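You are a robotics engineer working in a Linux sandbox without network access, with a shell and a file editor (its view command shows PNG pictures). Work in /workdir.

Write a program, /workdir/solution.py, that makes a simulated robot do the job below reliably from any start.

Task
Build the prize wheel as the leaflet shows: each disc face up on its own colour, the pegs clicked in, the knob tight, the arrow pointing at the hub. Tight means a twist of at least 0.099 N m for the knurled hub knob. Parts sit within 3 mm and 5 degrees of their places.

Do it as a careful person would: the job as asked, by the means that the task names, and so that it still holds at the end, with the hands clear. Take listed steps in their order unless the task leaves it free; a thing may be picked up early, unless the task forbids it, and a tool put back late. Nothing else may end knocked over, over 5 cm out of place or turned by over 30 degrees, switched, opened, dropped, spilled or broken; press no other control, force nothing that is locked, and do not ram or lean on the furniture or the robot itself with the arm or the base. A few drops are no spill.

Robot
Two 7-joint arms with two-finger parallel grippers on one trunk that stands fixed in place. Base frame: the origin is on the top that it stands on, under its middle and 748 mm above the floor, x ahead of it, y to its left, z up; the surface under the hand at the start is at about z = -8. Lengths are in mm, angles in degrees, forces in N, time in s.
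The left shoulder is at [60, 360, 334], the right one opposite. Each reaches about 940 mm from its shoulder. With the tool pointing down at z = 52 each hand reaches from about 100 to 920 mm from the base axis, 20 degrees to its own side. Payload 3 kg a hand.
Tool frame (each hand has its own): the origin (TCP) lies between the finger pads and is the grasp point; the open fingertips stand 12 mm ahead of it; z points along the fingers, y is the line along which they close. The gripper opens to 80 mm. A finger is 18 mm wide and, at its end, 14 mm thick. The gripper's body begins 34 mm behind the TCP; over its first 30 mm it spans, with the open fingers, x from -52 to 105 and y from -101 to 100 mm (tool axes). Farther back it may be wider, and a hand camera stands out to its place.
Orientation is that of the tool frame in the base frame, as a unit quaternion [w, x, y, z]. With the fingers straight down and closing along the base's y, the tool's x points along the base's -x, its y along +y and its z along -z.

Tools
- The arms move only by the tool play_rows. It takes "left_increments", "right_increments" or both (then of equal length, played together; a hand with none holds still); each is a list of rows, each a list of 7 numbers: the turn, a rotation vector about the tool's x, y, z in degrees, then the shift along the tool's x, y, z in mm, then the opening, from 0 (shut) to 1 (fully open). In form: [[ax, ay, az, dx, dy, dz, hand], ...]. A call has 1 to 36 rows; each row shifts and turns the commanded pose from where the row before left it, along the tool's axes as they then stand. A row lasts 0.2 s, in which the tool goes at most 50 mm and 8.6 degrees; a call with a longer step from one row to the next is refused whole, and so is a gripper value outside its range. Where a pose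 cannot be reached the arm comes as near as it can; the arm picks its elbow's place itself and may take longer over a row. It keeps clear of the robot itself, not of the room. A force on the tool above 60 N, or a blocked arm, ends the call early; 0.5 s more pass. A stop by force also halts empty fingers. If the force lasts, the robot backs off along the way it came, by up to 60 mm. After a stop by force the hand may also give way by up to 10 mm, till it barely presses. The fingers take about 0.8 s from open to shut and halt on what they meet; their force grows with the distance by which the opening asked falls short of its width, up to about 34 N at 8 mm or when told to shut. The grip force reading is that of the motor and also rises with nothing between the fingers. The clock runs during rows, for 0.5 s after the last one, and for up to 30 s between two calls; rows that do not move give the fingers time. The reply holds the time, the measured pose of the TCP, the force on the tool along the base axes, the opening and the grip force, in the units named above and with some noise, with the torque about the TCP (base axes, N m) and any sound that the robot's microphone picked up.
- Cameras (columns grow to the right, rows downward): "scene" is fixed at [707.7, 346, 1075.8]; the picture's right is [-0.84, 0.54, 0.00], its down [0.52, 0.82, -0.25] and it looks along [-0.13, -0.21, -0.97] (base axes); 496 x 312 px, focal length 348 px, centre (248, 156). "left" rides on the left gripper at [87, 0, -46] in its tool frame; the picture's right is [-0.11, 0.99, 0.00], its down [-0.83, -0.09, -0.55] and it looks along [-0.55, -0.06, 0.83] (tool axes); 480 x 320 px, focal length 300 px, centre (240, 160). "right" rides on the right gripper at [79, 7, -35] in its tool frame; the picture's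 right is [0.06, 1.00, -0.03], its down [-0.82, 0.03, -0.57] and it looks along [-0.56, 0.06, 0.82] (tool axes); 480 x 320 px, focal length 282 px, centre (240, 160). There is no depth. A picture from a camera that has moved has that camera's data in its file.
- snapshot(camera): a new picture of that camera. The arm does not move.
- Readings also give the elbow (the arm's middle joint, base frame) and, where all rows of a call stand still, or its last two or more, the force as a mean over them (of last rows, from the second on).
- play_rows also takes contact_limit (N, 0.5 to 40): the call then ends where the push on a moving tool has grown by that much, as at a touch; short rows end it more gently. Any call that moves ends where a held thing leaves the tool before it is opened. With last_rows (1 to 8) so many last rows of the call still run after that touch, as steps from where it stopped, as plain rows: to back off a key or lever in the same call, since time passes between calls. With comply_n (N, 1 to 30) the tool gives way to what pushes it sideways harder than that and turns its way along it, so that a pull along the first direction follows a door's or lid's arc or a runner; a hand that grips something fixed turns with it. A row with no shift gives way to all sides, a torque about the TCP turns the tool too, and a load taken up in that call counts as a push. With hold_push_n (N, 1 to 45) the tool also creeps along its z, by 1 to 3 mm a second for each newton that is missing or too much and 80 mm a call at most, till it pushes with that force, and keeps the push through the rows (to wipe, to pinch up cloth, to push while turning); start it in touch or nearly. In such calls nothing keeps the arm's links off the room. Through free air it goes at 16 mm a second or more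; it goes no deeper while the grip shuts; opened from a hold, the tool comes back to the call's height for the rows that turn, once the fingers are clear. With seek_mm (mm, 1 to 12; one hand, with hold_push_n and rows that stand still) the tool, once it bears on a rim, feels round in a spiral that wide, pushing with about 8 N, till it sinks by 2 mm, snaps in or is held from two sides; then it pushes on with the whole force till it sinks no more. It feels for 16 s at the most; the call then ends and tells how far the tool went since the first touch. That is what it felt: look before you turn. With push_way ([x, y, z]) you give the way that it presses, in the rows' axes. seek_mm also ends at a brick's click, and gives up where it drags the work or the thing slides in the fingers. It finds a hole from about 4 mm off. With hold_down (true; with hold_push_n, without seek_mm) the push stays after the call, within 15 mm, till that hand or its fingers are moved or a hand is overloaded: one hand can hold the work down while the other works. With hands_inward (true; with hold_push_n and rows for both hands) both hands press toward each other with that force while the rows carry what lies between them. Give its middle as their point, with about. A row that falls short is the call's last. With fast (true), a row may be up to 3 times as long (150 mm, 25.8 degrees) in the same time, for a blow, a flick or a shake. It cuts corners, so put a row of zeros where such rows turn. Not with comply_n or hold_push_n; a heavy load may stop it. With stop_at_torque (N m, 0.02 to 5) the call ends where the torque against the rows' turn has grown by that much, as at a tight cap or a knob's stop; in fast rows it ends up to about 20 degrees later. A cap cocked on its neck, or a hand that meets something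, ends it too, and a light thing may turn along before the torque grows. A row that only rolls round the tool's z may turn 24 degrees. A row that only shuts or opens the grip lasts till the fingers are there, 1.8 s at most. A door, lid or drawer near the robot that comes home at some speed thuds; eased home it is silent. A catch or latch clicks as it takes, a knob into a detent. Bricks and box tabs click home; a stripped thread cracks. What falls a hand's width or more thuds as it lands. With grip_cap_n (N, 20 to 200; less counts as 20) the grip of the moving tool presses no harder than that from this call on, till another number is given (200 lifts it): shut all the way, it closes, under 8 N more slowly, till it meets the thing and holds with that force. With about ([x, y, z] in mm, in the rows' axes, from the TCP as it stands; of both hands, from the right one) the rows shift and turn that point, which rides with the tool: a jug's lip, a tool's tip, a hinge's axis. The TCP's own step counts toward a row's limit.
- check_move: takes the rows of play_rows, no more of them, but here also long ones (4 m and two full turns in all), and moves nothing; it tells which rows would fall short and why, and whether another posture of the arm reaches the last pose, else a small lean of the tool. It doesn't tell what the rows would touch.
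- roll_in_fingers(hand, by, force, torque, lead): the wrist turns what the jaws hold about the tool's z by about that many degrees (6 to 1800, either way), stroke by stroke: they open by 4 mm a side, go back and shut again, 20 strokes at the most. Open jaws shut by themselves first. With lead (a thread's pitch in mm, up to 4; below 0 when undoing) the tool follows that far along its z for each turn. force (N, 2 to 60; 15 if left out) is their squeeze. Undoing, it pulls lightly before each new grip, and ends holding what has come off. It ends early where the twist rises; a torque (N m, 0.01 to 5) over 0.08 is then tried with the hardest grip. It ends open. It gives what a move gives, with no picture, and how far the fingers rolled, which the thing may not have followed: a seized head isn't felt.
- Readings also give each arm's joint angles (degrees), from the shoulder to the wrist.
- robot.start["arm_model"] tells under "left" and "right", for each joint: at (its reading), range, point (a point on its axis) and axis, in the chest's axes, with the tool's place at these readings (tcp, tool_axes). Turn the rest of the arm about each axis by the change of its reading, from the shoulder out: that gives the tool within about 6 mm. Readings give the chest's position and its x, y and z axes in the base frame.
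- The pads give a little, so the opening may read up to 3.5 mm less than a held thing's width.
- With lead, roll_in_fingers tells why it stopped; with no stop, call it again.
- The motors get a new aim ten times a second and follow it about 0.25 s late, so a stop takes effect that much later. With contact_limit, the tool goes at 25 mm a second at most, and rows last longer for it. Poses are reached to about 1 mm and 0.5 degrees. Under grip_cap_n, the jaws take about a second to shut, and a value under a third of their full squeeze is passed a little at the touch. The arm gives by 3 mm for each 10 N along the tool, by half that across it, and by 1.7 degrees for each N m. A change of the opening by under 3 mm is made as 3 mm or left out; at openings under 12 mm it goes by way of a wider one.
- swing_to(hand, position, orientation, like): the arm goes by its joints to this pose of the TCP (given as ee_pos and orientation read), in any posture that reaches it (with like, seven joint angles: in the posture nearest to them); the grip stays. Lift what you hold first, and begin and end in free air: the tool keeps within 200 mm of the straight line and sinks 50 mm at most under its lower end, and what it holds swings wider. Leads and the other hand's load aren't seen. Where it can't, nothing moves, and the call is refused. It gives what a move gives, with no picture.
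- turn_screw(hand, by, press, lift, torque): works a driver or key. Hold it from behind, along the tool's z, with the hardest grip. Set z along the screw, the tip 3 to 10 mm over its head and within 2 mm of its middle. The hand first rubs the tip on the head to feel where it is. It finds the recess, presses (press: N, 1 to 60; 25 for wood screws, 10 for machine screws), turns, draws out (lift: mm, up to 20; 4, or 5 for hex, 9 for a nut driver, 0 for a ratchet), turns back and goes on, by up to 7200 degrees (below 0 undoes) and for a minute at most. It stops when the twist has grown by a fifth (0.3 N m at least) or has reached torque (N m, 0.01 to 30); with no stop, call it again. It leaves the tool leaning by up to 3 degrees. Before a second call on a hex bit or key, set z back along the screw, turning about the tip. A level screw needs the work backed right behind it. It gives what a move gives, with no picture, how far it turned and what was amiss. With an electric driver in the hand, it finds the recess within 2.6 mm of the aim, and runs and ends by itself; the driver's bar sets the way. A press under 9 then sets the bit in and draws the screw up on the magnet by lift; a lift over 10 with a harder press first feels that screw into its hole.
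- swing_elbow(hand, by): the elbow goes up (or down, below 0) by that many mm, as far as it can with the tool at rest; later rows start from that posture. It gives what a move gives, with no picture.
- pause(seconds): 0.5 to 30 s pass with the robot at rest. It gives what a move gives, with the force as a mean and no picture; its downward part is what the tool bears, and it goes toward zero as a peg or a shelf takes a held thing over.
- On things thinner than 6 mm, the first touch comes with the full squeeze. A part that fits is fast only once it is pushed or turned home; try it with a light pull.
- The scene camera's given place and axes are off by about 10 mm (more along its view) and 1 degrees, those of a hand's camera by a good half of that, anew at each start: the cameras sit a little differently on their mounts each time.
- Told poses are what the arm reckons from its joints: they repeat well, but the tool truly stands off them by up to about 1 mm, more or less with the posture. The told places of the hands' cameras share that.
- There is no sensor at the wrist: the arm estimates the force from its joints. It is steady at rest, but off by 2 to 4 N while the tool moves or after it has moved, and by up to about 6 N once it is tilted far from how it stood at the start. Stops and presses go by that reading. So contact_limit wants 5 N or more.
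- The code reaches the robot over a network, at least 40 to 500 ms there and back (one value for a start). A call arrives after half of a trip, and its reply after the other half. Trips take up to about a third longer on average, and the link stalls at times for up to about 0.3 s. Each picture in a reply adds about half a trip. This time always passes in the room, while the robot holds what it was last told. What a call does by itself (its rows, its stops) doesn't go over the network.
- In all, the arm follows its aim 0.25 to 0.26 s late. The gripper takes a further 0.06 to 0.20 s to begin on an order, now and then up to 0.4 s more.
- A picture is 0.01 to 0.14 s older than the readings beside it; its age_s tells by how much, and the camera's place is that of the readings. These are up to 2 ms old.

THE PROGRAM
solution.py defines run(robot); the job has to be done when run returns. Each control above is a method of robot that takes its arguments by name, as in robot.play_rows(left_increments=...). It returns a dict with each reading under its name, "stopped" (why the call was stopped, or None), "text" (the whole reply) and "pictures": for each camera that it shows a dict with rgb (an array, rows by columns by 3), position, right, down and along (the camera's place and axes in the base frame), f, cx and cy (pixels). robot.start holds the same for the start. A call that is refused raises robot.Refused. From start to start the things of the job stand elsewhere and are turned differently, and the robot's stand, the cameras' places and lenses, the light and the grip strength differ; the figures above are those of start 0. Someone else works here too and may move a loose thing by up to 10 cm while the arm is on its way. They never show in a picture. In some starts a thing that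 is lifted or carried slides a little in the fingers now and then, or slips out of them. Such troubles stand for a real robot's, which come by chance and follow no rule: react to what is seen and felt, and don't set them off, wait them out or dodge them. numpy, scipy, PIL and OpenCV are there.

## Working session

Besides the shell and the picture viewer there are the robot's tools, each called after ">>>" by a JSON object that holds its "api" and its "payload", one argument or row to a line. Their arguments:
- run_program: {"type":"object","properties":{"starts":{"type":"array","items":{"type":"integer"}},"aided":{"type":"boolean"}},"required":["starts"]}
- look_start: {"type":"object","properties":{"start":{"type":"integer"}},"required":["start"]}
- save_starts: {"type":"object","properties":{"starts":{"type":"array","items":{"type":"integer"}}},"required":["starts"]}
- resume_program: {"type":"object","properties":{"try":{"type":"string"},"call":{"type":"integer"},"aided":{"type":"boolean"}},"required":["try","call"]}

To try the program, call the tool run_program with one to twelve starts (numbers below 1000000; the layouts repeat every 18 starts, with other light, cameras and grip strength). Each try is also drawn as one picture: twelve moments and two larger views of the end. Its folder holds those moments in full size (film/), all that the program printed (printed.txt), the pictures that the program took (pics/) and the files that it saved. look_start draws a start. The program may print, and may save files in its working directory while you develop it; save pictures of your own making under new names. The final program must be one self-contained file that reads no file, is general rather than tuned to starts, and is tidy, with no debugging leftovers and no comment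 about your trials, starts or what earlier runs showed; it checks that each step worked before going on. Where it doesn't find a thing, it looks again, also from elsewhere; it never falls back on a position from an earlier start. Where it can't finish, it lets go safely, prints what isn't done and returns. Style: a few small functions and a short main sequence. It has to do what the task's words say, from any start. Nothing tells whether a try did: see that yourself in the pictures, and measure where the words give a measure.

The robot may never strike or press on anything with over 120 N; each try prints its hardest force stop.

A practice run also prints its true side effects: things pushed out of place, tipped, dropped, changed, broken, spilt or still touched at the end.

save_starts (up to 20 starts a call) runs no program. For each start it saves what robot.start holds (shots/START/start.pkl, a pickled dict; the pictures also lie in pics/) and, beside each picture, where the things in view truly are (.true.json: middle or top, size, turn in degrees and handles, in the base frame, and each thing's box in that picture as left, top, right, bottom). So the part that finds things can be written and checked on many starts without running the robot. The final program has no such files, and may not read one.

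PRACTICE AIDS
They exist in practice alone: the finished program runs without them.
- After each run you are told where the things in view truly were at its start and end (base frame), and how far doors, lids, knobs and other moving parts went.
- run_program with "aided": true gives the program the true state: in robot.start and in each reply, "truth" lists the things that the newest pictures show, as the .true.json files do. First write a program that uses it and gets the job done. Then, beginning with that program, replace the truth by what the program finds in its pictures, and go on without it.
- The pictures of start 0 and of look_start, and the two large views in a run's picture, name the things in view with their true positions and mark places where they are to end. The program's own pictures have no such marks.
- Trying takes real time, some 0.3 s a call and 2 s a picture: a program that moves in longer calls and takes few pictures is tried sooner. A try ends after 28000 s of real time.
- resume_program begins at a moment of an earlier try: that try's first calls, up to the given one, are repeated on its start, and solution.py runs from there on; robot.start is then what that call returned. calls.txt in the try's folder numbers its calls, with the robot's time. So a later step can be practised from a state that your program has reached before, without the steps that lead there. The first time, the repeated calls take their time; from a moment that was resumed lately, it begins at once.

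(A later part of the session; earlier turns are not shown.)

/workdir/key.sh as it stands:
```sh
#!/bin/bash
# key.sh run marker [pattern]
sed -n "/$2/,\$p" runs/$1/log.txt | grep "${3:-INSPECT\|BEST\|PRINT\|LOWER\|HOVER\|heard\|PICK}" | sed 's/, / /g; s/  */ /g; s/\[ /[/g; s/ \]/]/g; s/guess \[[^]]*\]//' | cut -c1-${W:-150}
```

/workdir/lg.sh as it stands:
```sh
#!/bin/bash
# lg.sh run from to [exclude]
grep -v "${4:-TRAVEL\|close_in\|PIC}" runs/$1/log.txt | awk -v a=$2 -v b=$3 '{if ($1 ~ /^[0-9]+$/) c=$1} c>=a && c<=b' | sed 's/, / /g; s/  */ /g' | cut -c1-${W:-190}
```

```bash
cd /workdir && W=200 ./lg.sh 033_start52 310 337 'TRAVEL\|fly\|PIC'; echo; grep -n "met something" -B30 runs/033_start58/log.txt | grep -v "TRAVEL\|fly\|PIC" | sed 's/, / /g; s/  */ /g' | cut -c1-190; for r in runs/033_* runs/027_* runs/024_*; do echo -n "$r "; awk '/HOVER/{d=($0 ~ / disc /)} /LOWER/&&d{printf "%s ", $4}' $r/log.txt; echo; done
```

```text
 310 1330.8 l grasp.move 3 [461.9 245.7 48.6] F [0.7 -0.8 -2.4] w 44.2 q [ 2 152 -4 12 79] 
 312 1333.8 HOVER goal [548. 47.9 52.7] x [-1. -0.1 -0. ] crowd 1.6 held [ 0.1 0. 17.6] disc [547.4 48.3 59.9] tilt 0 ERR [-0.7 -0.7 -0.3] true tilt 0 purple
 313 1335.3 l close_in.move 2 [547.8 47.5 67.8] F [-0.4 -0.2 -0.5] w 44.2 q [ 13 120 -13 30 49] 
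 314 1336.4 l close_in.move 2 [548.0 48.1 63.9] F [0.1 -0.6 -0.2] w 44.2 q [ 12 120 -13 30 50] 
 315 1337.5 l close_in.move 2 [548.3 47.9 59.7] F [0.7 0.1 0.0] w 44.2 q [ 12 120 -13 30 50] 
 316 1339.1 l lower.feel_to 6 [548.0 47.7 54.2] F [-0.1 0.6 -0.1] w 44.2 q [ 12 120 -14 29 50] {'stopped': 'TOUCH'}
 316 1339.1 LOWER 1.5 off [-0. -0.2]
 317 1340.2 l let_go.open 1 [548.0 47.7 54.2] F [0.6 0.6 0.3] w 53.4 q [ 12 120 -14 29 50] 
 318 1341.3 l let_go.move 2 [548.0 48.0 84.4] F [-0.8 -1.5 -1.3] w 53.4 q [ 13 121 -12 32 49] 
 319 1344.2 l close_in.move 11 [548.4 47.6 79.2] F [0.6 -1.5 1.0] w 53.4 q [ 26 119 -25 34 -18] 
 320 1345.3 l close_in.move 2 [548.3 47.7 75.0] F [1.5 -1.0 0.6] w 53.4 q [ 26 119 -25 34 -17] 
 321 1346.4 l close_in.move 2 [547.9 48.1 71.5] F [-0.8 -0.6 0.2] w 53.4 q [ 26 119 -25 33 -17] 
 322 1348.7 l grasp.feel_to 8 [548.3 48.5 53.1] F [-1.0 -0.3 1.5] w 53.4 q [ 24 119 -27 32 -16] 
 323 1350.3 l grip.open 1 [548.3 48.5 53.2] F [-1.0 -0.2 1.6] w 44.5 q [ 24 119 -27 32 -16] 
 324 1351.6 l grasp.move 3 [547.5 48.0 77.0] F [-0.4 -0.5 -1.9] w 44.5 q [ 26 120 -25 34 -18] 
 326 1354.5 HOVER goal [547.8 47.9 53.2] x [-1. 0.1 0. ] crowd 0.7 held [-0.5 0. 18.1] disc [548.1 48.3 60.4] tilt 0 ERR [ 0. -0.7 0.2] true tilt 0 purple
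 327 1355.9 l close_in.move 2 [547.8 48.2 67.5] F [-1.5 0.0 0.7] w 44.5 q [ 17 120 -16 31 37] 
 328 1357.0 l close_in.move 2 [548.0 48.2 65.3] F [-1.7 0.1 0.9] w 44.5 q [ 17 120 -17 30 37] 
 329 1358.1 l close_in.move 2 [548.4 47.5 59.7] F [-1.6 0.9 1.1] w 44.5 q [ 16 120 -17 30 37] 
 330 1359.7 l lower.feel_to 5 [548.3 47.1 55.1] F [-0.4 0.7 -0.3] w 44.5 q [ 16 119 -17 30 37] {'stopped': 'TOUCH'}
 330 1359.7 LOWER 1.9 off [ 0.5 -0.8]
 331 1360.8 l let_go.open 1 [547.5 48.0 55.1] F [0.0 1.0 0.3] w 53.4 q [ 16 120 -17 30 37] 
 332 1361.8 l let_go.move 2 [548.1 47.8 85.6] F [-0.4 -0.8 -2.8] w 53.4 q [ 18 120 -15 32 36] 
 333 1364.8 l close_in.move 11 [548.4 47.6 79.0] F [-0.2 -0.9 -2.2] w 53.4 q [ 30 119 -28 35 -30] 
 334 1365.9 l close_in.move 2 [548.3 47.5 75.3] F [-0.2 0.1 -0.9] w 53.4 q [ 30 119 -29 35 -30] 
 335 1367.0 l close_in.move 2 [548.3 47.7 70.8] F [0.8 0.3 -0.3] w 53.4 q [ 30 119 -29 34 -30] 
 336 1369.4 l grasp.feel_to 8 [549.1 47.4 58.9] F [1.2 -0.8 -0.3] w 53.4 q [ 28 118 -30 34 -29] {'stopped': 'TOUCH'}
 336 1369.4 PRINT Mishap: the fingers met something beside the disc
 337 1370.5 l recover.move 2 [548.4 48.4 88.5] F [0.3 1.0 -1.3] w 53.4 q [ 31 120 -27 36 -31] 
 337 1370.5 ===== discs_are_in

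629- 370 893.1 INSPECT guess [468.5 445.7 7.3] 0.46 -> disc [468.9 445.9 7.3] tilt 0 ERR [ 0.9 -0.1 0.1] true tilt 0 yellow c 0.40
630- 370 893.1 BEST_GRIP [468.9 445.9 25.5] x [-1. 0. -0.] open 59 crowd 0.1 z [ 0. -0. -1.]
634- 373 899.6 l close_in.move 3 [469.4 445.2 45.5] F [0.7 0.6 -0.2] w 59.1 q [ 1 151 -1 12 -11] 
635- 374 900.9 l close_in.move 2 [468.9 446.3 41.3] F [0.2 -0.4 0.3] w 59.1 q [ 1 151 -1 11 -11] 
636- 375 902.1 l close_in.move 2 [467.8 446.2 37.4] F [0.2 0.0 0.7] w 59.1 q [ 1 151 -1 10 -11] 
637- 376 904.0 l grasp.feel_to 5 [468.7 446.5 25.2] F [1.2 0.1 1.3] w 59.1 q [ 0 150 -1 9 -11] 
638- 377 906.0 l grip.open 1 [468.8 445.6 25.5] F [0.5 -0.7 0.5] w 44.1 q [ 1 150 -1 9 -11] 
639- 378 907.4 l grasp.move 3 [468.0 445.4 48.8] F [-0.3 -0.4 -0.3] w 44.1 q [ 1 152 -1 12 -11] 
644- 380 911.5 HOVER goal [625.2 14.3 53.7] x [-1. -0. 0.] crowd 0.6 held [ 0.3 0. 18.2] disc [623.7 14.2 61. ] tilt 0 ERR [-0.3 -0.8 0.8] true tilt 0 yellow
645- 381 913.3 l close_in.move 2 [625.0 14.1 68.5] F [0.4 -1.7 -0.2] w 44.1 q [ 7 100 -7 39 38] 
646- 382 914.6 l close_in.move 2 [625.1 14.4 65.1] F [-0.3 1.1 -0.5] w 44.1 q [ 7 100 -7 39 38] 
647- 383 915.8 l close_in.move 2 [624.9 14.6 60.3] F [-0.3 -1.3 0.5] w 44.1 q [ 7 100 -7 38 38] 
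648- 384 917.7 l lower.feel_to 6 [625.0 14.0 55.6] F [-1.5 0.7 -1.4] w 44.1 q [ 7 100 -7 38 39] {'stopped': 'TOUCH'}
649- 384 917.7 LOWER 1.9 off [-0.2 -0.3]
650- 385 919.1 l let_go.open 1 [625.4 14.4 55.5] F [-1.2 -1.2 -1.8] w 53.1 q [ 7 100 -7 38 39] 
651- 386 920.4 l let_go.move 2 [625.3 14.7 85.5] F [-0.1 -0.5 -0.4] w 53.1 q [ 7 101 -7 41 38] 
652- 387 924.3 l close_in.move 15 [625.4 14.5 80.3] F [1.6 1.2 1.2] w 53.1 q [ 26 100 -26 44 -56] 
653- 388 925.5 l close_in.move 2 [625.0 14.3 76.3] F [-0.5 -0.8 0.8] w 53.1 q [ 25 99 -26 43 -55] 
654- 389 926.8 l close_in.move 2 [625.0 14.4 71.2] F [-0.7 0.0 0.4] w 53.1 q [ 25 99 -26 43 -55] 
655- 390 929.2 l grasp.feel_to 7 [625.8 14.4 58.4] F [1.7 0.4 0.1] w 52.9 q [ 24 99 -27 42 -55] {'stopped': 'TOUCH'}
656: 390 929.2 PRINT Mishap: the fingers met something beside the disc
runs/033_start49 
runs/033_start50 -0.4 -0.6 -0.2 -0.3 0.5 0.9 
runs/033_start51 
runs/033_start52 -0.1 0.3 1.5 1.9 0.0 -0.4 -0.2 -0.2 
runs/033_start53 0.1 0.1 0.1 4.6 -0.1 -0.2 0.3 
runs/033_start56 -0.7 -0.3 -0.4 -0.2 -0.4 1.5 3.3 3.2 0.3 
runs/033_start57 
runs/033_start58 -0.2 0.1 0.2 0.4 0.5 1.9 -0.2 
runs/027_start21 1.0 0.8 -0.3 -1.4 -0.3 -0.0 
runs/027_start22 -0.1 -0.0 0.1 -0.4 -0.4 -0.1 
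runs/027_start23 0.1 0.2 2.4 -0.1 3.0 1.8 0.0 2.6 0.1 1.7 0.0 
runs/027_start26 -0.3 -1.3 -0.2 -0.4 1.0 -0.3 
runs/027_start29 -0.3 -0.2 -0.2 2.5 0.3 -0.2 4.2 0.1 
runs/027_start32 
runs/027_start33 -0.1 -0.4 -0.4 -0.2 -0.3 -0.2 
runs/027_start34 -0.6 -0.6 2.4 0.0 -1.6 -0.5 -0.3 
runs/024_start10 -0.1 0.5 -0.3 -0.2 2.1 1.8 3.4 -0.1 0.3 -0.2 
runs/024_start12 -0.4 0.1 -0.4 -0.5 -0.3 -0.2 
runs/024_start13 -0.0 -0.1 -0.1 -0.2 -0.3 -0.2 
runs/024_start16 
runs/024_start17 -0.3 -0.0 -0.6 -0.9 -0.5 -0.3 
runs/024_start2 -0.3 -0.9 -0.3 -0.5 0.1 -0.1 
runs/024_start7 -0.3 0.1 -0.7 0.2 -0.3 2.4 -0.2 
runs/024_start9 -0.3 -0.6 -0.2 -0.3 -0.6 -0.2 
```

```bash
cd /workdir
grep -h "snap" runs/02[3-9]*/log.txt runs/03*/log.txt | awk '{print $4}' | sort | uniq -c; for s in 50 52 53 58; do grep -B12 "FAULT unclicked" runs/033_start$s/log.txt | grep "click\|ease\|LOWER" | sed 's/, / /g; s/  */ /g' | cut -c1-80; grep -A60 "FAULT unclicked" runs/033_start$s/log.txt | grep "grasp.move\|PICK\|BEST" | sed 's/, / /g; s/  */ /g' | cut -c1-100; done; W=100 ./lg.sh 033_start56 514 525
```

```text
    130 click.move
      5 click.press
      1 ease_off.move
      1 lower.feel_to
      1 travel.fly
      2 unclicked
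 920 2044.3 LOWER 6.6 off [0.8 0. ]
 921 2045.1 l click.move 1 [413.2 -30.6 74.7] F [2.0 0.6 3.3] w 10.7 q [ 28 130 
 922 2045.9 l click.move 1 [413.0 -30.7 74.0] F [0.5 2.4 11.5] w 10.7 q [ 28 131
 923 2046.7 l click.move 1 [413.2 -31.0 73.6] F [0.7 2.3 16.1] w 10.7 q [ 28 131
 924 2047.5 l click.move 1 [413.3 -31.1 72.4] F [-0.3 2.3 21.2] w 10.7 q [ 27 13
 925 2048.3 l ease_off.move 1 [412.8 -30.7 72.7] F [3.1 -0.4 5.8] w 10.7 q [ 28 
 927 2051.3 FAULT unclicked 
 938 2067.2 BEST_GRIP [412.5 -30.7 73.6] x [-1. 0.3 -0. ] open 26 crowd 0.3 z [ 0. -0. -1.]
 946 2078.7 l grasp.move 3 [412.2 -29.9 97.3] F [3.5 1.3 -11.3] w 10.7 q [ 14 132 -10 28 39] 
 946 2078.7 PICK held [-0.4 0. 13.2] [155.4 -90.1 0. ]
 559 1746.8 LOWER 4.8 off [0.7 0.7]
 560 1747.7 r click.move 1 [557.6 -5.9 75.7] F [0.9 -1.0 6.2] w 11.2 q [ 6 113 -
 561 1748.6 r click.move 1 [557.4 -6.1 75.5] F [1.1 -0.7 10.8] w 11.2 q [ 6 114 
 562 1749.5 r click.move 1 [557.5 -6.0 74.9] F [0.0 -1.4 15.6] w 11.2 q [ 6 114 
 563 1750.4 r click.move 1 [557.5 -6.0 74.7] F [0.1 -1.3 20.0] w 11.2 q [ 6 114 
 564 1751.3 r ease_off.move 1 [557.3 -6.2 74.8] F [1.6 -0.7 9.2] w 11.2 q [ 6 11
 565 1752.2 r ease_off.move 1 [557.1 -6.6 74.9] F [1.7 -0.8 4.3] w 11.2 q [ 6 11
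 567 1754.6 FAULT unclicked 
 576 1770.8 BEST_GRIP [556.8 -6.4 71.5] x [-1. -0.1 -0. ] open 26 crowd 0.1 z [ 0. 0. -1.]
 584 1782.8 r grasp.move 3 [556.6 -6.5 95.1] F [1.4 -0.1 0.4] w 11.5 q [ -6 114 5 35 27] 
 584 1782.8 PICK held [ 0.2 0. 13.5] [ 68.6 -166.1 -0.4]
 480 1052.0 LOWER 5.2 off [ 0.6 -0.3]
 481 1052.9 r click.move 1 [561.8 -3.4 76.8] F [2.5 -3.2 4.6] w 10.2 q [ -10 112
 482 1053.8 r click.move 1 [562.1 -3.4 76.4] F [3.2 -2.9 9.5] w 10.2 q [ -10 112
 483 1054.8 r click.move 1 [561.6 -4.8 70.6] F [3.5 -3.9 5.4] w 10.2 q [ -10 112
 485 1057.8 FAULT unclicked snap
 494 1073.9 BEST_GRIP [559.4 -3.3 68.1] x [-1. -0.1 -0. ] open 26 crowd 0.2 z [ 0. 0. -1.]
 502 1086.5 r grasp.move 3 [559.5 -3.2 92.3] F [0.6 -1.8 -1.7] w 10.6 q [-29 112 26 39 15] {'heard':
 502 1086.5 PICK held [ 0.6 0. 13.1] [ 68.6 -166.2 0.3]
 525 1185.3 LOWER 4.6 off [0.2 0.2]
 526 1186.4 r click.move 1 [629.6 -37.4 73.7] F [1.7 -1.3 4.3] w 10.9 q [-20 102
 527 1187.4 r click.move 1 [629.9 -37.6 72.8] F [0.7 -0.7 6.9] w 10.9 q [-20 102
 528 1188.5 r click.move 1 [629.2 -38.0 70.0] F [2.4 -1.3 6.2] w 10.9 q [-20 102
 530 1191.4 FAULT unclicked snap
 539 1206.7 BEST_GRIP [627.9 -37.9 67.6] x [-1. -0. -0.] open 26 crowd 0.2 z [ 0. 0. -1.]
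 547 1220.2 r grasp.move 3 [627.6 -37.3 90.8] F [0.2 -0.1 -6.7] w 11.2 q [-13 103 12 41 21] 
 547 1220.2 PICK held [-0.1 0. 13.5] [ 69. -166.1 0.1]
 514 1146.5 r lower.feel_to 8 [494.2 -80.3 71.2] F [-1.2 -1.6 1.2] w 10.5 q [-14 133 13 24 -42] {'st
 514 1146.5 LOWER 4.1 off [ 1. -0.]
 515 1147.6 r click.move 1 [492.9 -79.8 70.5] F [-0.2 -1.3 4.6] w 10.5 q [-14 134 13 24 -42] 
 516 1148.6 r click.move 1 [493.0 -79.8 70.1] F [-1.0 -3.4 10.3] w 10.5 q [-14 134 13 24 -42] 
 517 1149.6 r click.move 1 [493.1 -79.8 69.8] F [-0.8 -4.5 16.5] w 10.5 q [-14 134 13 24 -42] 
 518 1150.7 r click.move 1 [493.0 -79.6 67.9] F [-2.4 -4.1 18.8] w 10.5 q [-13 134 13 24 -42] 
 519 1151.7 r click.move 1 [493.3 -79.6 67.4] F [-1.4 -5.5 23.1] w 10.5 q [-13 134 13 23 -42] 
 520 1152.8 r click.move 1 [493.5 -79.6 67.2] F [-3.4 -7.4 30.3] w 10.5 q [-13 134 13 23 -42] 
 521 1153.8 r click.move 1 [493.6 -79.6 65.4] F [-1.4 -5.9 30.9] w 10.5 q [-13 134 13 23 -42] 
 522 1154.9 r click.move 1 [493.3 -79.8 63.7] F [-0.6 -5.0 33.9] w 10.5 q [-13 134 13 22 -43] {'hear
 523 1155.9 r ease_off.move 1 [493.0 -79.6 64.0] F [1.5 -2.3 12.6] w 10.5 q [-13 134 13 23 -42] 
 524 1157.0 r ease_off.move 1 [492.7 -79.3 64.1] F [-0.4 -1.4 2.2] w 10.5 q [-13 134 13 23 -42] 
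 525 1158.6 r let_go.open 1 [492.7 -79.3 64.3] F [-1.4 -3.5 -0.8] w 19.5 q [-13 134 13 23 -42] 
```

```bash
cd /workdir && grep "DROP" runs/033_start50/log.txt runs/033_start52/log.txt; W=170 ./key.sh 033_start50 'DROP disc' 'INSPECT.*-> [a-z]\|PRINT\|PICK\|BEST' | sed -n 17,30p;  W=170 ./lg.sh 033_start50 334 349 'TRAVEL\|fly\|unwind'; grep -n "stopped" runs/033_start52/log.txt | grep -v TOUCH | cut -c1-220 | tail -4
```

```text
runs/033_start50/log.txt: 118  241.6 DROP knob 12.258555835468377 [483.9  22.2 115. ]
runs/033_start50/log.txt: 333  743.7 DROP disc 126.62352189717349 [424.5 142.7  93.8]
runs/033_start50/log.txt:1069 2275.1 DROP peg 128.5241125143586 [455.5 160.7 107.3]
runs/033_start50/log.txt:1284 2612.3 DROP post 450.8920865885101 [ 584.5 -268.8  135.5]
runs/033_start50/log.txt:1351 2739.6 DROP arrow 178.8091184217048 [532.5 261.2 142.1]
runs/033_start52/log.txt: 117  236.4 DROP knob 126.71270026159294 [603.4  13.1 115.2]
runs/033_start52/log.txt: 390 1470.8 DROP disc 156.7729063203266 [477.7 259.7  87.8]
runs/033_start52/log.txt: 719 2008.6 DROP peg 104.88469410033619 [526.4 181.  106.1]
runs/033_start52/log.txt: 972 2409.5 DROP post 165.23487088951265 [459.    3.7 149.6]
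 725 1622.0 PRINT Mishap: no disc is to be seen
 771 1739.7 INSPECT  0.25 -> disc [453.3 -36.1 52.] tilt 0 ERR [-7.7 -8.1 13.5] true tilt 0 orange c 0.31
 771 1739.7 BEST_GRIP [453.3 -36.1 69.4] x [-0.9 -0.5 -0.] open 57 crowd 0.2 z [0. 0. -1.]
 779 1751.9 PRINT Mishap: the fingers shut without the disc
 843 1933.1 INSPECT  0.41 -> disc [435.5 152.1 25.5] tilt 19 ERR [-0.1 0.6 0.6] true tilt 17 green c 0.55
 843 1933.1 BEST_GRIP [441.6 153.4 43.3] x [-0.6 0.7 0.4] open 57 crowd 0.7 z [-0.5 0.1 -0.9]
 843 1933.1 BEST_GRIP [441.6 153.4 43.3] x [-0.6 0.7 0.4] open 57 crowd 0.7 z [-0.5 0.1 -0.9]
 851 1948.1 PICK held [-3.7 0. 18.9] [64.8 155.8 7.5]
 871 1978.5 INSPECT  0.39 -> peg [622.4 273.6 29.3] tilt 0 ERR [0.4 0.6 0.3] true tilt 0 rim pe c 0.31
 871 1978.5 BEST_GRIP [622.4 273.6 42.2] x [-0.7 0.7 -0.] open 26 crowd 0.1 z [0. -0. -1.]
 871 1978.5 BEST_GRIP [622.4 273.6 42.2] x [-0.7 0.7 -0.] open 26 crowd 0.1 z [0. -0. -1.]
 879 1991.2 PICK held [-0.1 0. 12.7] [69.1 166.2 -0.2]
 906 2023.9 INSPECT  0.38 -> peg [616.1 301.7 29.3] tilt 0 ERR [-0.9 -0.3 0.3] true tilt 0 rim pe c 0.28
 906 2023.9 BEST_GRIP [616.1 301.7 42.2] x [-1. -0. -0.] open 26 crowd 0.1 z [0. 0. -1.]
 334 744.7 l hover.open 1 [424.4 142.7 93.8] F [0.1 1.7 -3.2] w 50.2 q [ 18 151 -8 21 37] 
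 335 745.9 l hover.open 1 [424.4 142.8 93.7] F [0.1 1.7 -3.2] w 0.0 q [ 18 151 -8 21 37] 
 335 745.9 PRINT Mishap: the disc was dropped on purpose
 336 746.9 l recover.move 2 [424.5 143.2 123.6] F [1.6 -0.8 -1.3] w 0.0 q [ 20 152 -2 25 33] 
 336 746.9 ===== discs_are_in
 338 749.0 PIC 100 left discs_are_in.take_stock.view_wheel.look
 340 751.6 PIC 101 left discs_are_in.take_stock.view_wheel.look
 340 751.6 VIEW_WHEEL wheel [477.6 34. 39. ] tilt 0 ERR [0.6 1. 1. ] true tilt 0 six-co yaw 135.8 sup 0.59
 340 751.6 TAKE_STOCK {'disc': [5 4 2] 'peg': []}
 342 754.6 PIC 102 left place_disc.take.find.scan.look
 344 756.6 PIC 103 left place_disc.take.find.scan.look
 346 758.7 PIC 104 left place_disc.take.find.scan.look
 346 758.7 SCAN 
 0.51 hue -130 disc [545.5 438.2 0.1] tilt 0 ERR [-0.5 0.2 -6.5] true tilt 19 blue p
 0.58 hue 25 disc [437.8 218.2 12.2] tilt 0 ERR [0.8 1.2 0.6] true tilt 0 yellow
 348 768.3 PIC 105 left place_disc.take.find.look_round.look
284: 163  509.5    r screw_knob 0 [483.3, 56.2, 94.7] F [0.4, 0.4, 0.4] w 0.6 q [ 14 118 -11  35 -39] {'stopped': 'the grip shut on nothing', 'fingers ': '540.0', 'strokes': '4'}
307: 179  727.2    r screw_knob 0 [493.4, 56.7, 96.5] F [9.4, 0.5, 3.6] w 15.7 q [-29 115  27  38 119] {'stopped': 'the grip shut on nothing'}
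332: 197  992.9    r screw_knob 0 [483.1, 56.9, 97.8] F [0.7, -0.1, -1.0] w 32.0 q [  39  116  -34   39 -150] {'stopped': 'it has come off its thread and is still held', 'fingers ': '-670.0', 'strokes': '4'}
394: 237 1213.0    r screw_knob 0 [483.2, 55.6, 79.7] F [1.3, -0.2, 2.1] w 49.3 q [ -7 117   8  33  60] {'stopped': 'the twist at the wrist rose to the torque asked for', 'fingers ': '859.0', 'strokes': '7'}
```

```bash
cd /workdir && cat t35.py; cat dev.py | head -120
```

```text
from on import *
import re
F=[f for f in shots('02[479]*','take.find.look_round') if 'look_round' in meta(nxt(f))['tag'] and os.path.exists(nxt(f,2))] if 0 else []
for run in sorted(glob.glob('runs/02[479]_*')+glob.glob('runs/032_*')):
    last=[]
    for l in open(run+'/log.txt'):
        if ' PIC ' in l: last.append(int(l.split()[3]))
        if ' INSPECT ' in l: F.append((f'{run}/v{last[-2]:03d}.pkl',l))
n=bad=0
for f,l in F[int(sys.argv[1])::2]:
    V=[load(f),load(nxt(f))]; b=V[1].bench; p=np.array(re.search(r'guess \[([^]]*)\]',l).group(1).split(),float)
    g=min(b.loose,key=lambda t:np.linalg.norm(t.place-p)); b.loose.remove(g); b.missed={g.part} if g.part is not WHEEL or g.tilt>2 or g.place[2]>b.table+23 else set()
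    if b.missed=={WHEEL}: continue
    t=b.inspect(g,V); old=re.search(r'-> \S+ \[([^]]*)\] tilt (\d+)',l); n+=1
    if t and min(support(t,[v]) for v in V)<.6*support(t,V): print("ONE",V[0].name,t.part.name,[round(float(support(t,[v])),2) for v in V],re.sub(r" +"," ",l.split("->")[1].strip())[-55:])
    if bool(t)!=bool(old) or t and (np.linalg.norm(t.place-np.array(old.group(1).split(),float))>1.5 or abs(t.tilt-int(old.group(2)))>5 or t.face_down):
        bad+=1; print(V[0].name,g.part.name,t and f'{np.round(t.place)} {t.tilt:.0f} c {certainty(t,V):.2f} fd {t.face_down}','| was',re.sub(r' +',' ',l.split('->')[1].strip())[:90],flush=True)
print(n,bad)


# ================================================================ DEV ONLY
import pickle, sys, time, base64, zlib, traceback
np.set_printoptions(suppress=True, precision=1, linewidth=200)
PARTS = {p.name: p for p in list(globals().values()) if isinstance(p, Part)}
D = dict(n=0, calls=0, t=0, log=[], truth=[], bench=None, events=[])
def pack(t): return t and (t.part.name, t.pose.tolist(), float(t.size), [pack(x) for x in t.load], float(t.hue), float(t.score))
def unpack(t): return t and Thing(PARTS[t[0]], np.array(t[1]), t[2], tuple(unpack(x) for x in t[3]), t[4], t[5])
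def state(b):
    plain = {k: (v.tolist() if isinstance(v, (np.ndarray, np.generic)) else v) for k, v in vars(b).items() if k not in ('robot', 'hands', 'left', 'right', 'fixed', 'loose', 'filled', 'busy', 'chosen', 'failed', 'missed', 'troubles')}
    return dict(plain=plain, fixed={k: pack(v) for k, v in b.fixed.items()}, loose=[pack(t) for t in b.loose], filled={p.name: v for p, v in b.filled.items()},
                busy=b.busy.side, hands=[(float(h.opening), pack(h.held), h.lens.error.tolist(), h.mount.tolist(), h.pose.tolist(), h.angles.tolist(), h.width) for h in b.hands], step=D.get('step'), call=D['calls'])
def restore(b, s):
    for k, v in s['plain'].items(): setattr(b, k.replace('twisted', 'tight'), np.array(v) if isinstance(v, list) else v)
    b.fixed = {k: unpack(v) for k, v in s['fixed'].items()}; b.loose = [unpack(t) for t in s['loose']]
    b.filled = {PARTS[k]: v for k, v in s['filled'].items()}; b.busy = getattr(b, s['busy'])
    for h, x in zip(b.hands, s['hands']): h.opening, h.held, h.lens.error, h.mount = x[0], unpack(x[1]), np.array(x[2]), np.array(x[3])
def log(*a):
    with open('log.txt', 'a') as f: print(f"{D['calls']:4d} {D['t']:6.1f}", *a, file=f)
def stack():
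    return [f.name for f in traceback.extract_stack() if f.name in NAMES]
NAMES = {k for k, v in list(globals().items()) + list(vars(Bench).items()) + list(vars(Hand).items()) if callable(v)} - {'run', 'carry_out', 'call', 'play', 'snap', 'stack', 'log'}
TRUE = {'bearing': ('bearing', 6), 'knob': ('knob', 8.5), 'post': ('pointer post', 37), 'peg': ('peg', 0), 'disc': ('disc', 7.5), 'wheel': ('six', 10), 'arrow': ('arrow', 6), 'stand': ('stand', 19.5), 'spindle': ('stand', 19.5)}
def vs(t):
    if t is None: return 'None'
    out = f'{t.part.name} {t.place} tilt {t.tilt:.0f}'
    if t.part.name in TRUE:
        n, z = TRUE[t.part.name]; c = t.at([9.5 * (n == 'arrow'), 0, z])
        T = [x for x in D['truth'] if n in x['name']]
        if T:
            x = min(T, key=lambda x: np.linalg.norm(c - x['centre'])); out += f" ERR {c - x['centre']} true tilt {x['tilt']} {x['name'][:6]}"
    return out
class Spy:
    def __init__(s, robot): s.robot, s.start, s.Refused = robot, robot.start, robot.Refused
    def __getattr__(s, name):
        def f(**k):
            D['calls'] += 1
            r = getattr(s.robot, name)(**k)
            if name == 'snapshot':
                D['truth'] = r.get('truth') or []; b = D['bench']; p = r['pictures'][k['camera']]; tag = '.'.join(stack())
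                D['n'] += 1
                pickle.dump(dict(picture={k: v for k, v in p.items() if k != 'rgb'}, side=k['camera'], truth=D['truth'], state=state(b), tag=tag), open(f"v{D['n']:03d}.pkl", 'wb'))
                cv2.imwrite(f"v{D['n']:03d}.png", p['rgb'][..., ::-1]); log('PIC', D['n'], k['camera'], tag)
                return r
            D['t'] = r.get('time', D['t']); side = k.get('hand') or ('left' if 'left_increments' in k else 'right')
            extra = {a: v for a, v in r.items() if not a.startswith(('left', 'right', 'stopped in', 'stops so', 'chest', 'text', 'time', 'truth', 'pictures')) and v}
            log('  ', side[0], '.'.join(stack()[-2:]), len(k.get(side + '_increments', '')), r[side + '_ee_pos'], 'F', r[side + '_ft_force'], 'w', r[side + '_gripper_width'], 'q', np.round(r[side + '_joint angles']).astype(int)[[2, 3, 4, 5, 6]], {a[:8]: str(v).split('hand): ')[-1][:70].replace('the force on the tool changed by as much as was asked; the commanded p', 'TOUCH') for a, v in extra.items()} or '')
            return r
        return f
def watch(owner, name, show):
    old = owner[name] if isinstance(owner, dict) else getattr(owner, name)
    def wrapper(*a, **k):
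        r = old(*a, **k)
        try: log(name.upper(), show(r, *a, **k))
        except Exception as e: log(name.upper(), 'LOGFAIL', repr(e))
        return r
    owner.__setitem__(name, wrapper) if isinstance(owner, dict) else setattr(owner, name, wrapper)
G = globals()
watch(Bench, 'inspect', lambda r, b, g, v: f'guess {g.place} {g.score:.2f} -> {vs(r)} ' + (f'c {certainty(r, v):.2f}' if r else ''))
watch(Bench, 'scan', lambda r, b, s, parts, *a: ''.join(f'\n        {t.score:.2f} hue {t.hue:.0f} {vs(t)}' for t in b.loose if t.part in parts and t.score > t.part.sure))
watch(Bench, 'travel', lambda r, b, h, g, **k: f'miss {difference(h.pose, g):.1f}')
watch(G, 'best_grip', lambda r, b, h, t, a=0: f'{r[0][:3, 3]} x {r[0][:3, 0]} open {r[1]:.0f} crowd {b.crowding(h, *r):.1f} z {r[0][:3, 2]}')
watch(G, 'pick', lambda r, b, *a: f'held {b.busy.held.place} {turn_of(b.busy.held.pose)}')
watch(G, 'hover', lambda r, b, h, *a, **k: f'goal {r[:3, 3]} x {r[:3, 0]} crowd {b.crowding(h, r, h.span):.1f} held {h.held.place} {vs(h.held.after(h.pose))}')
watch(G, 'lower', lambda r, h, g, e: f'{r:.1f} off {(h.pose - g)[:2, 3]}')
watch(G, 'measure_wheel', lambda r, b: f"size {b.size:.3f} table {b.table:.1f} {b.right.lens.error[:3, 3]} {vs(b.loose[0])}")
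watch(G, 'view_fixture', lambda r, b, h, n: vs(b.fixed[n]) + str([(x['size'], x['foot_top_z']) for x in D['truth'] if 'stand' in x['name']]))
watch(G, 'view_wheel', lambda r, b, h: vs(b.fixed['wheel']) + f" yaw {bearing_of(b.fixed['wheel'].pose[:2, 0]):.1f} sup {support(b.fixed['wheel'], r):.2f}")
watch(G, 'take_stock', lambda r, b, h: {p.name: v for p, v in b.filled.items()})
_init, _carry, _run, _print = Bench.__init__, carry_out, run, print
def print(*a, **k):
    if 'file' not in k: log('PRINT', *a)
    _print(*a, **k)
def init(b, robot):
    _init(b, robot); D['bench'] = b
    if RESUME: restore(b, RESUME)
Bench.__init__ = init
def carry_out(b, part, is_done, work):
    D['step'] = D.get('step', -1) + 1
    if RESUME and D['step'] < RESUME['step'] or D['step'] in SKIP: return True
    def done(b):
        pickle.dump(state(b), open(f"s{D['calls']:04d}.pkl", 'wb')); log('=====', is_done.__name__)
        if D['t'] > LIMIT: raise SystemError('time limit')
        return is_done(b)
    return _carry(b, part, done, work)
def run(robot):
    spy = Spy(robot)
    if RESUME:
        D['calls'] = RESUME['call'] + 1
        fake = dict(position=[0, 0, 0], right=X, down=Y, along=Z)
        spy.start = dict(robot.pause(seconds=.5), arm_model=ARM, pictures=dict(left=fake, right=fake))
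    try: _run(spy)
    except SystemError: pass
    except Exception: print(traceback.format_exc()[-500:])
    print('end', D['t'], 'calls', D['calls'], 'pics', D['n'])
```

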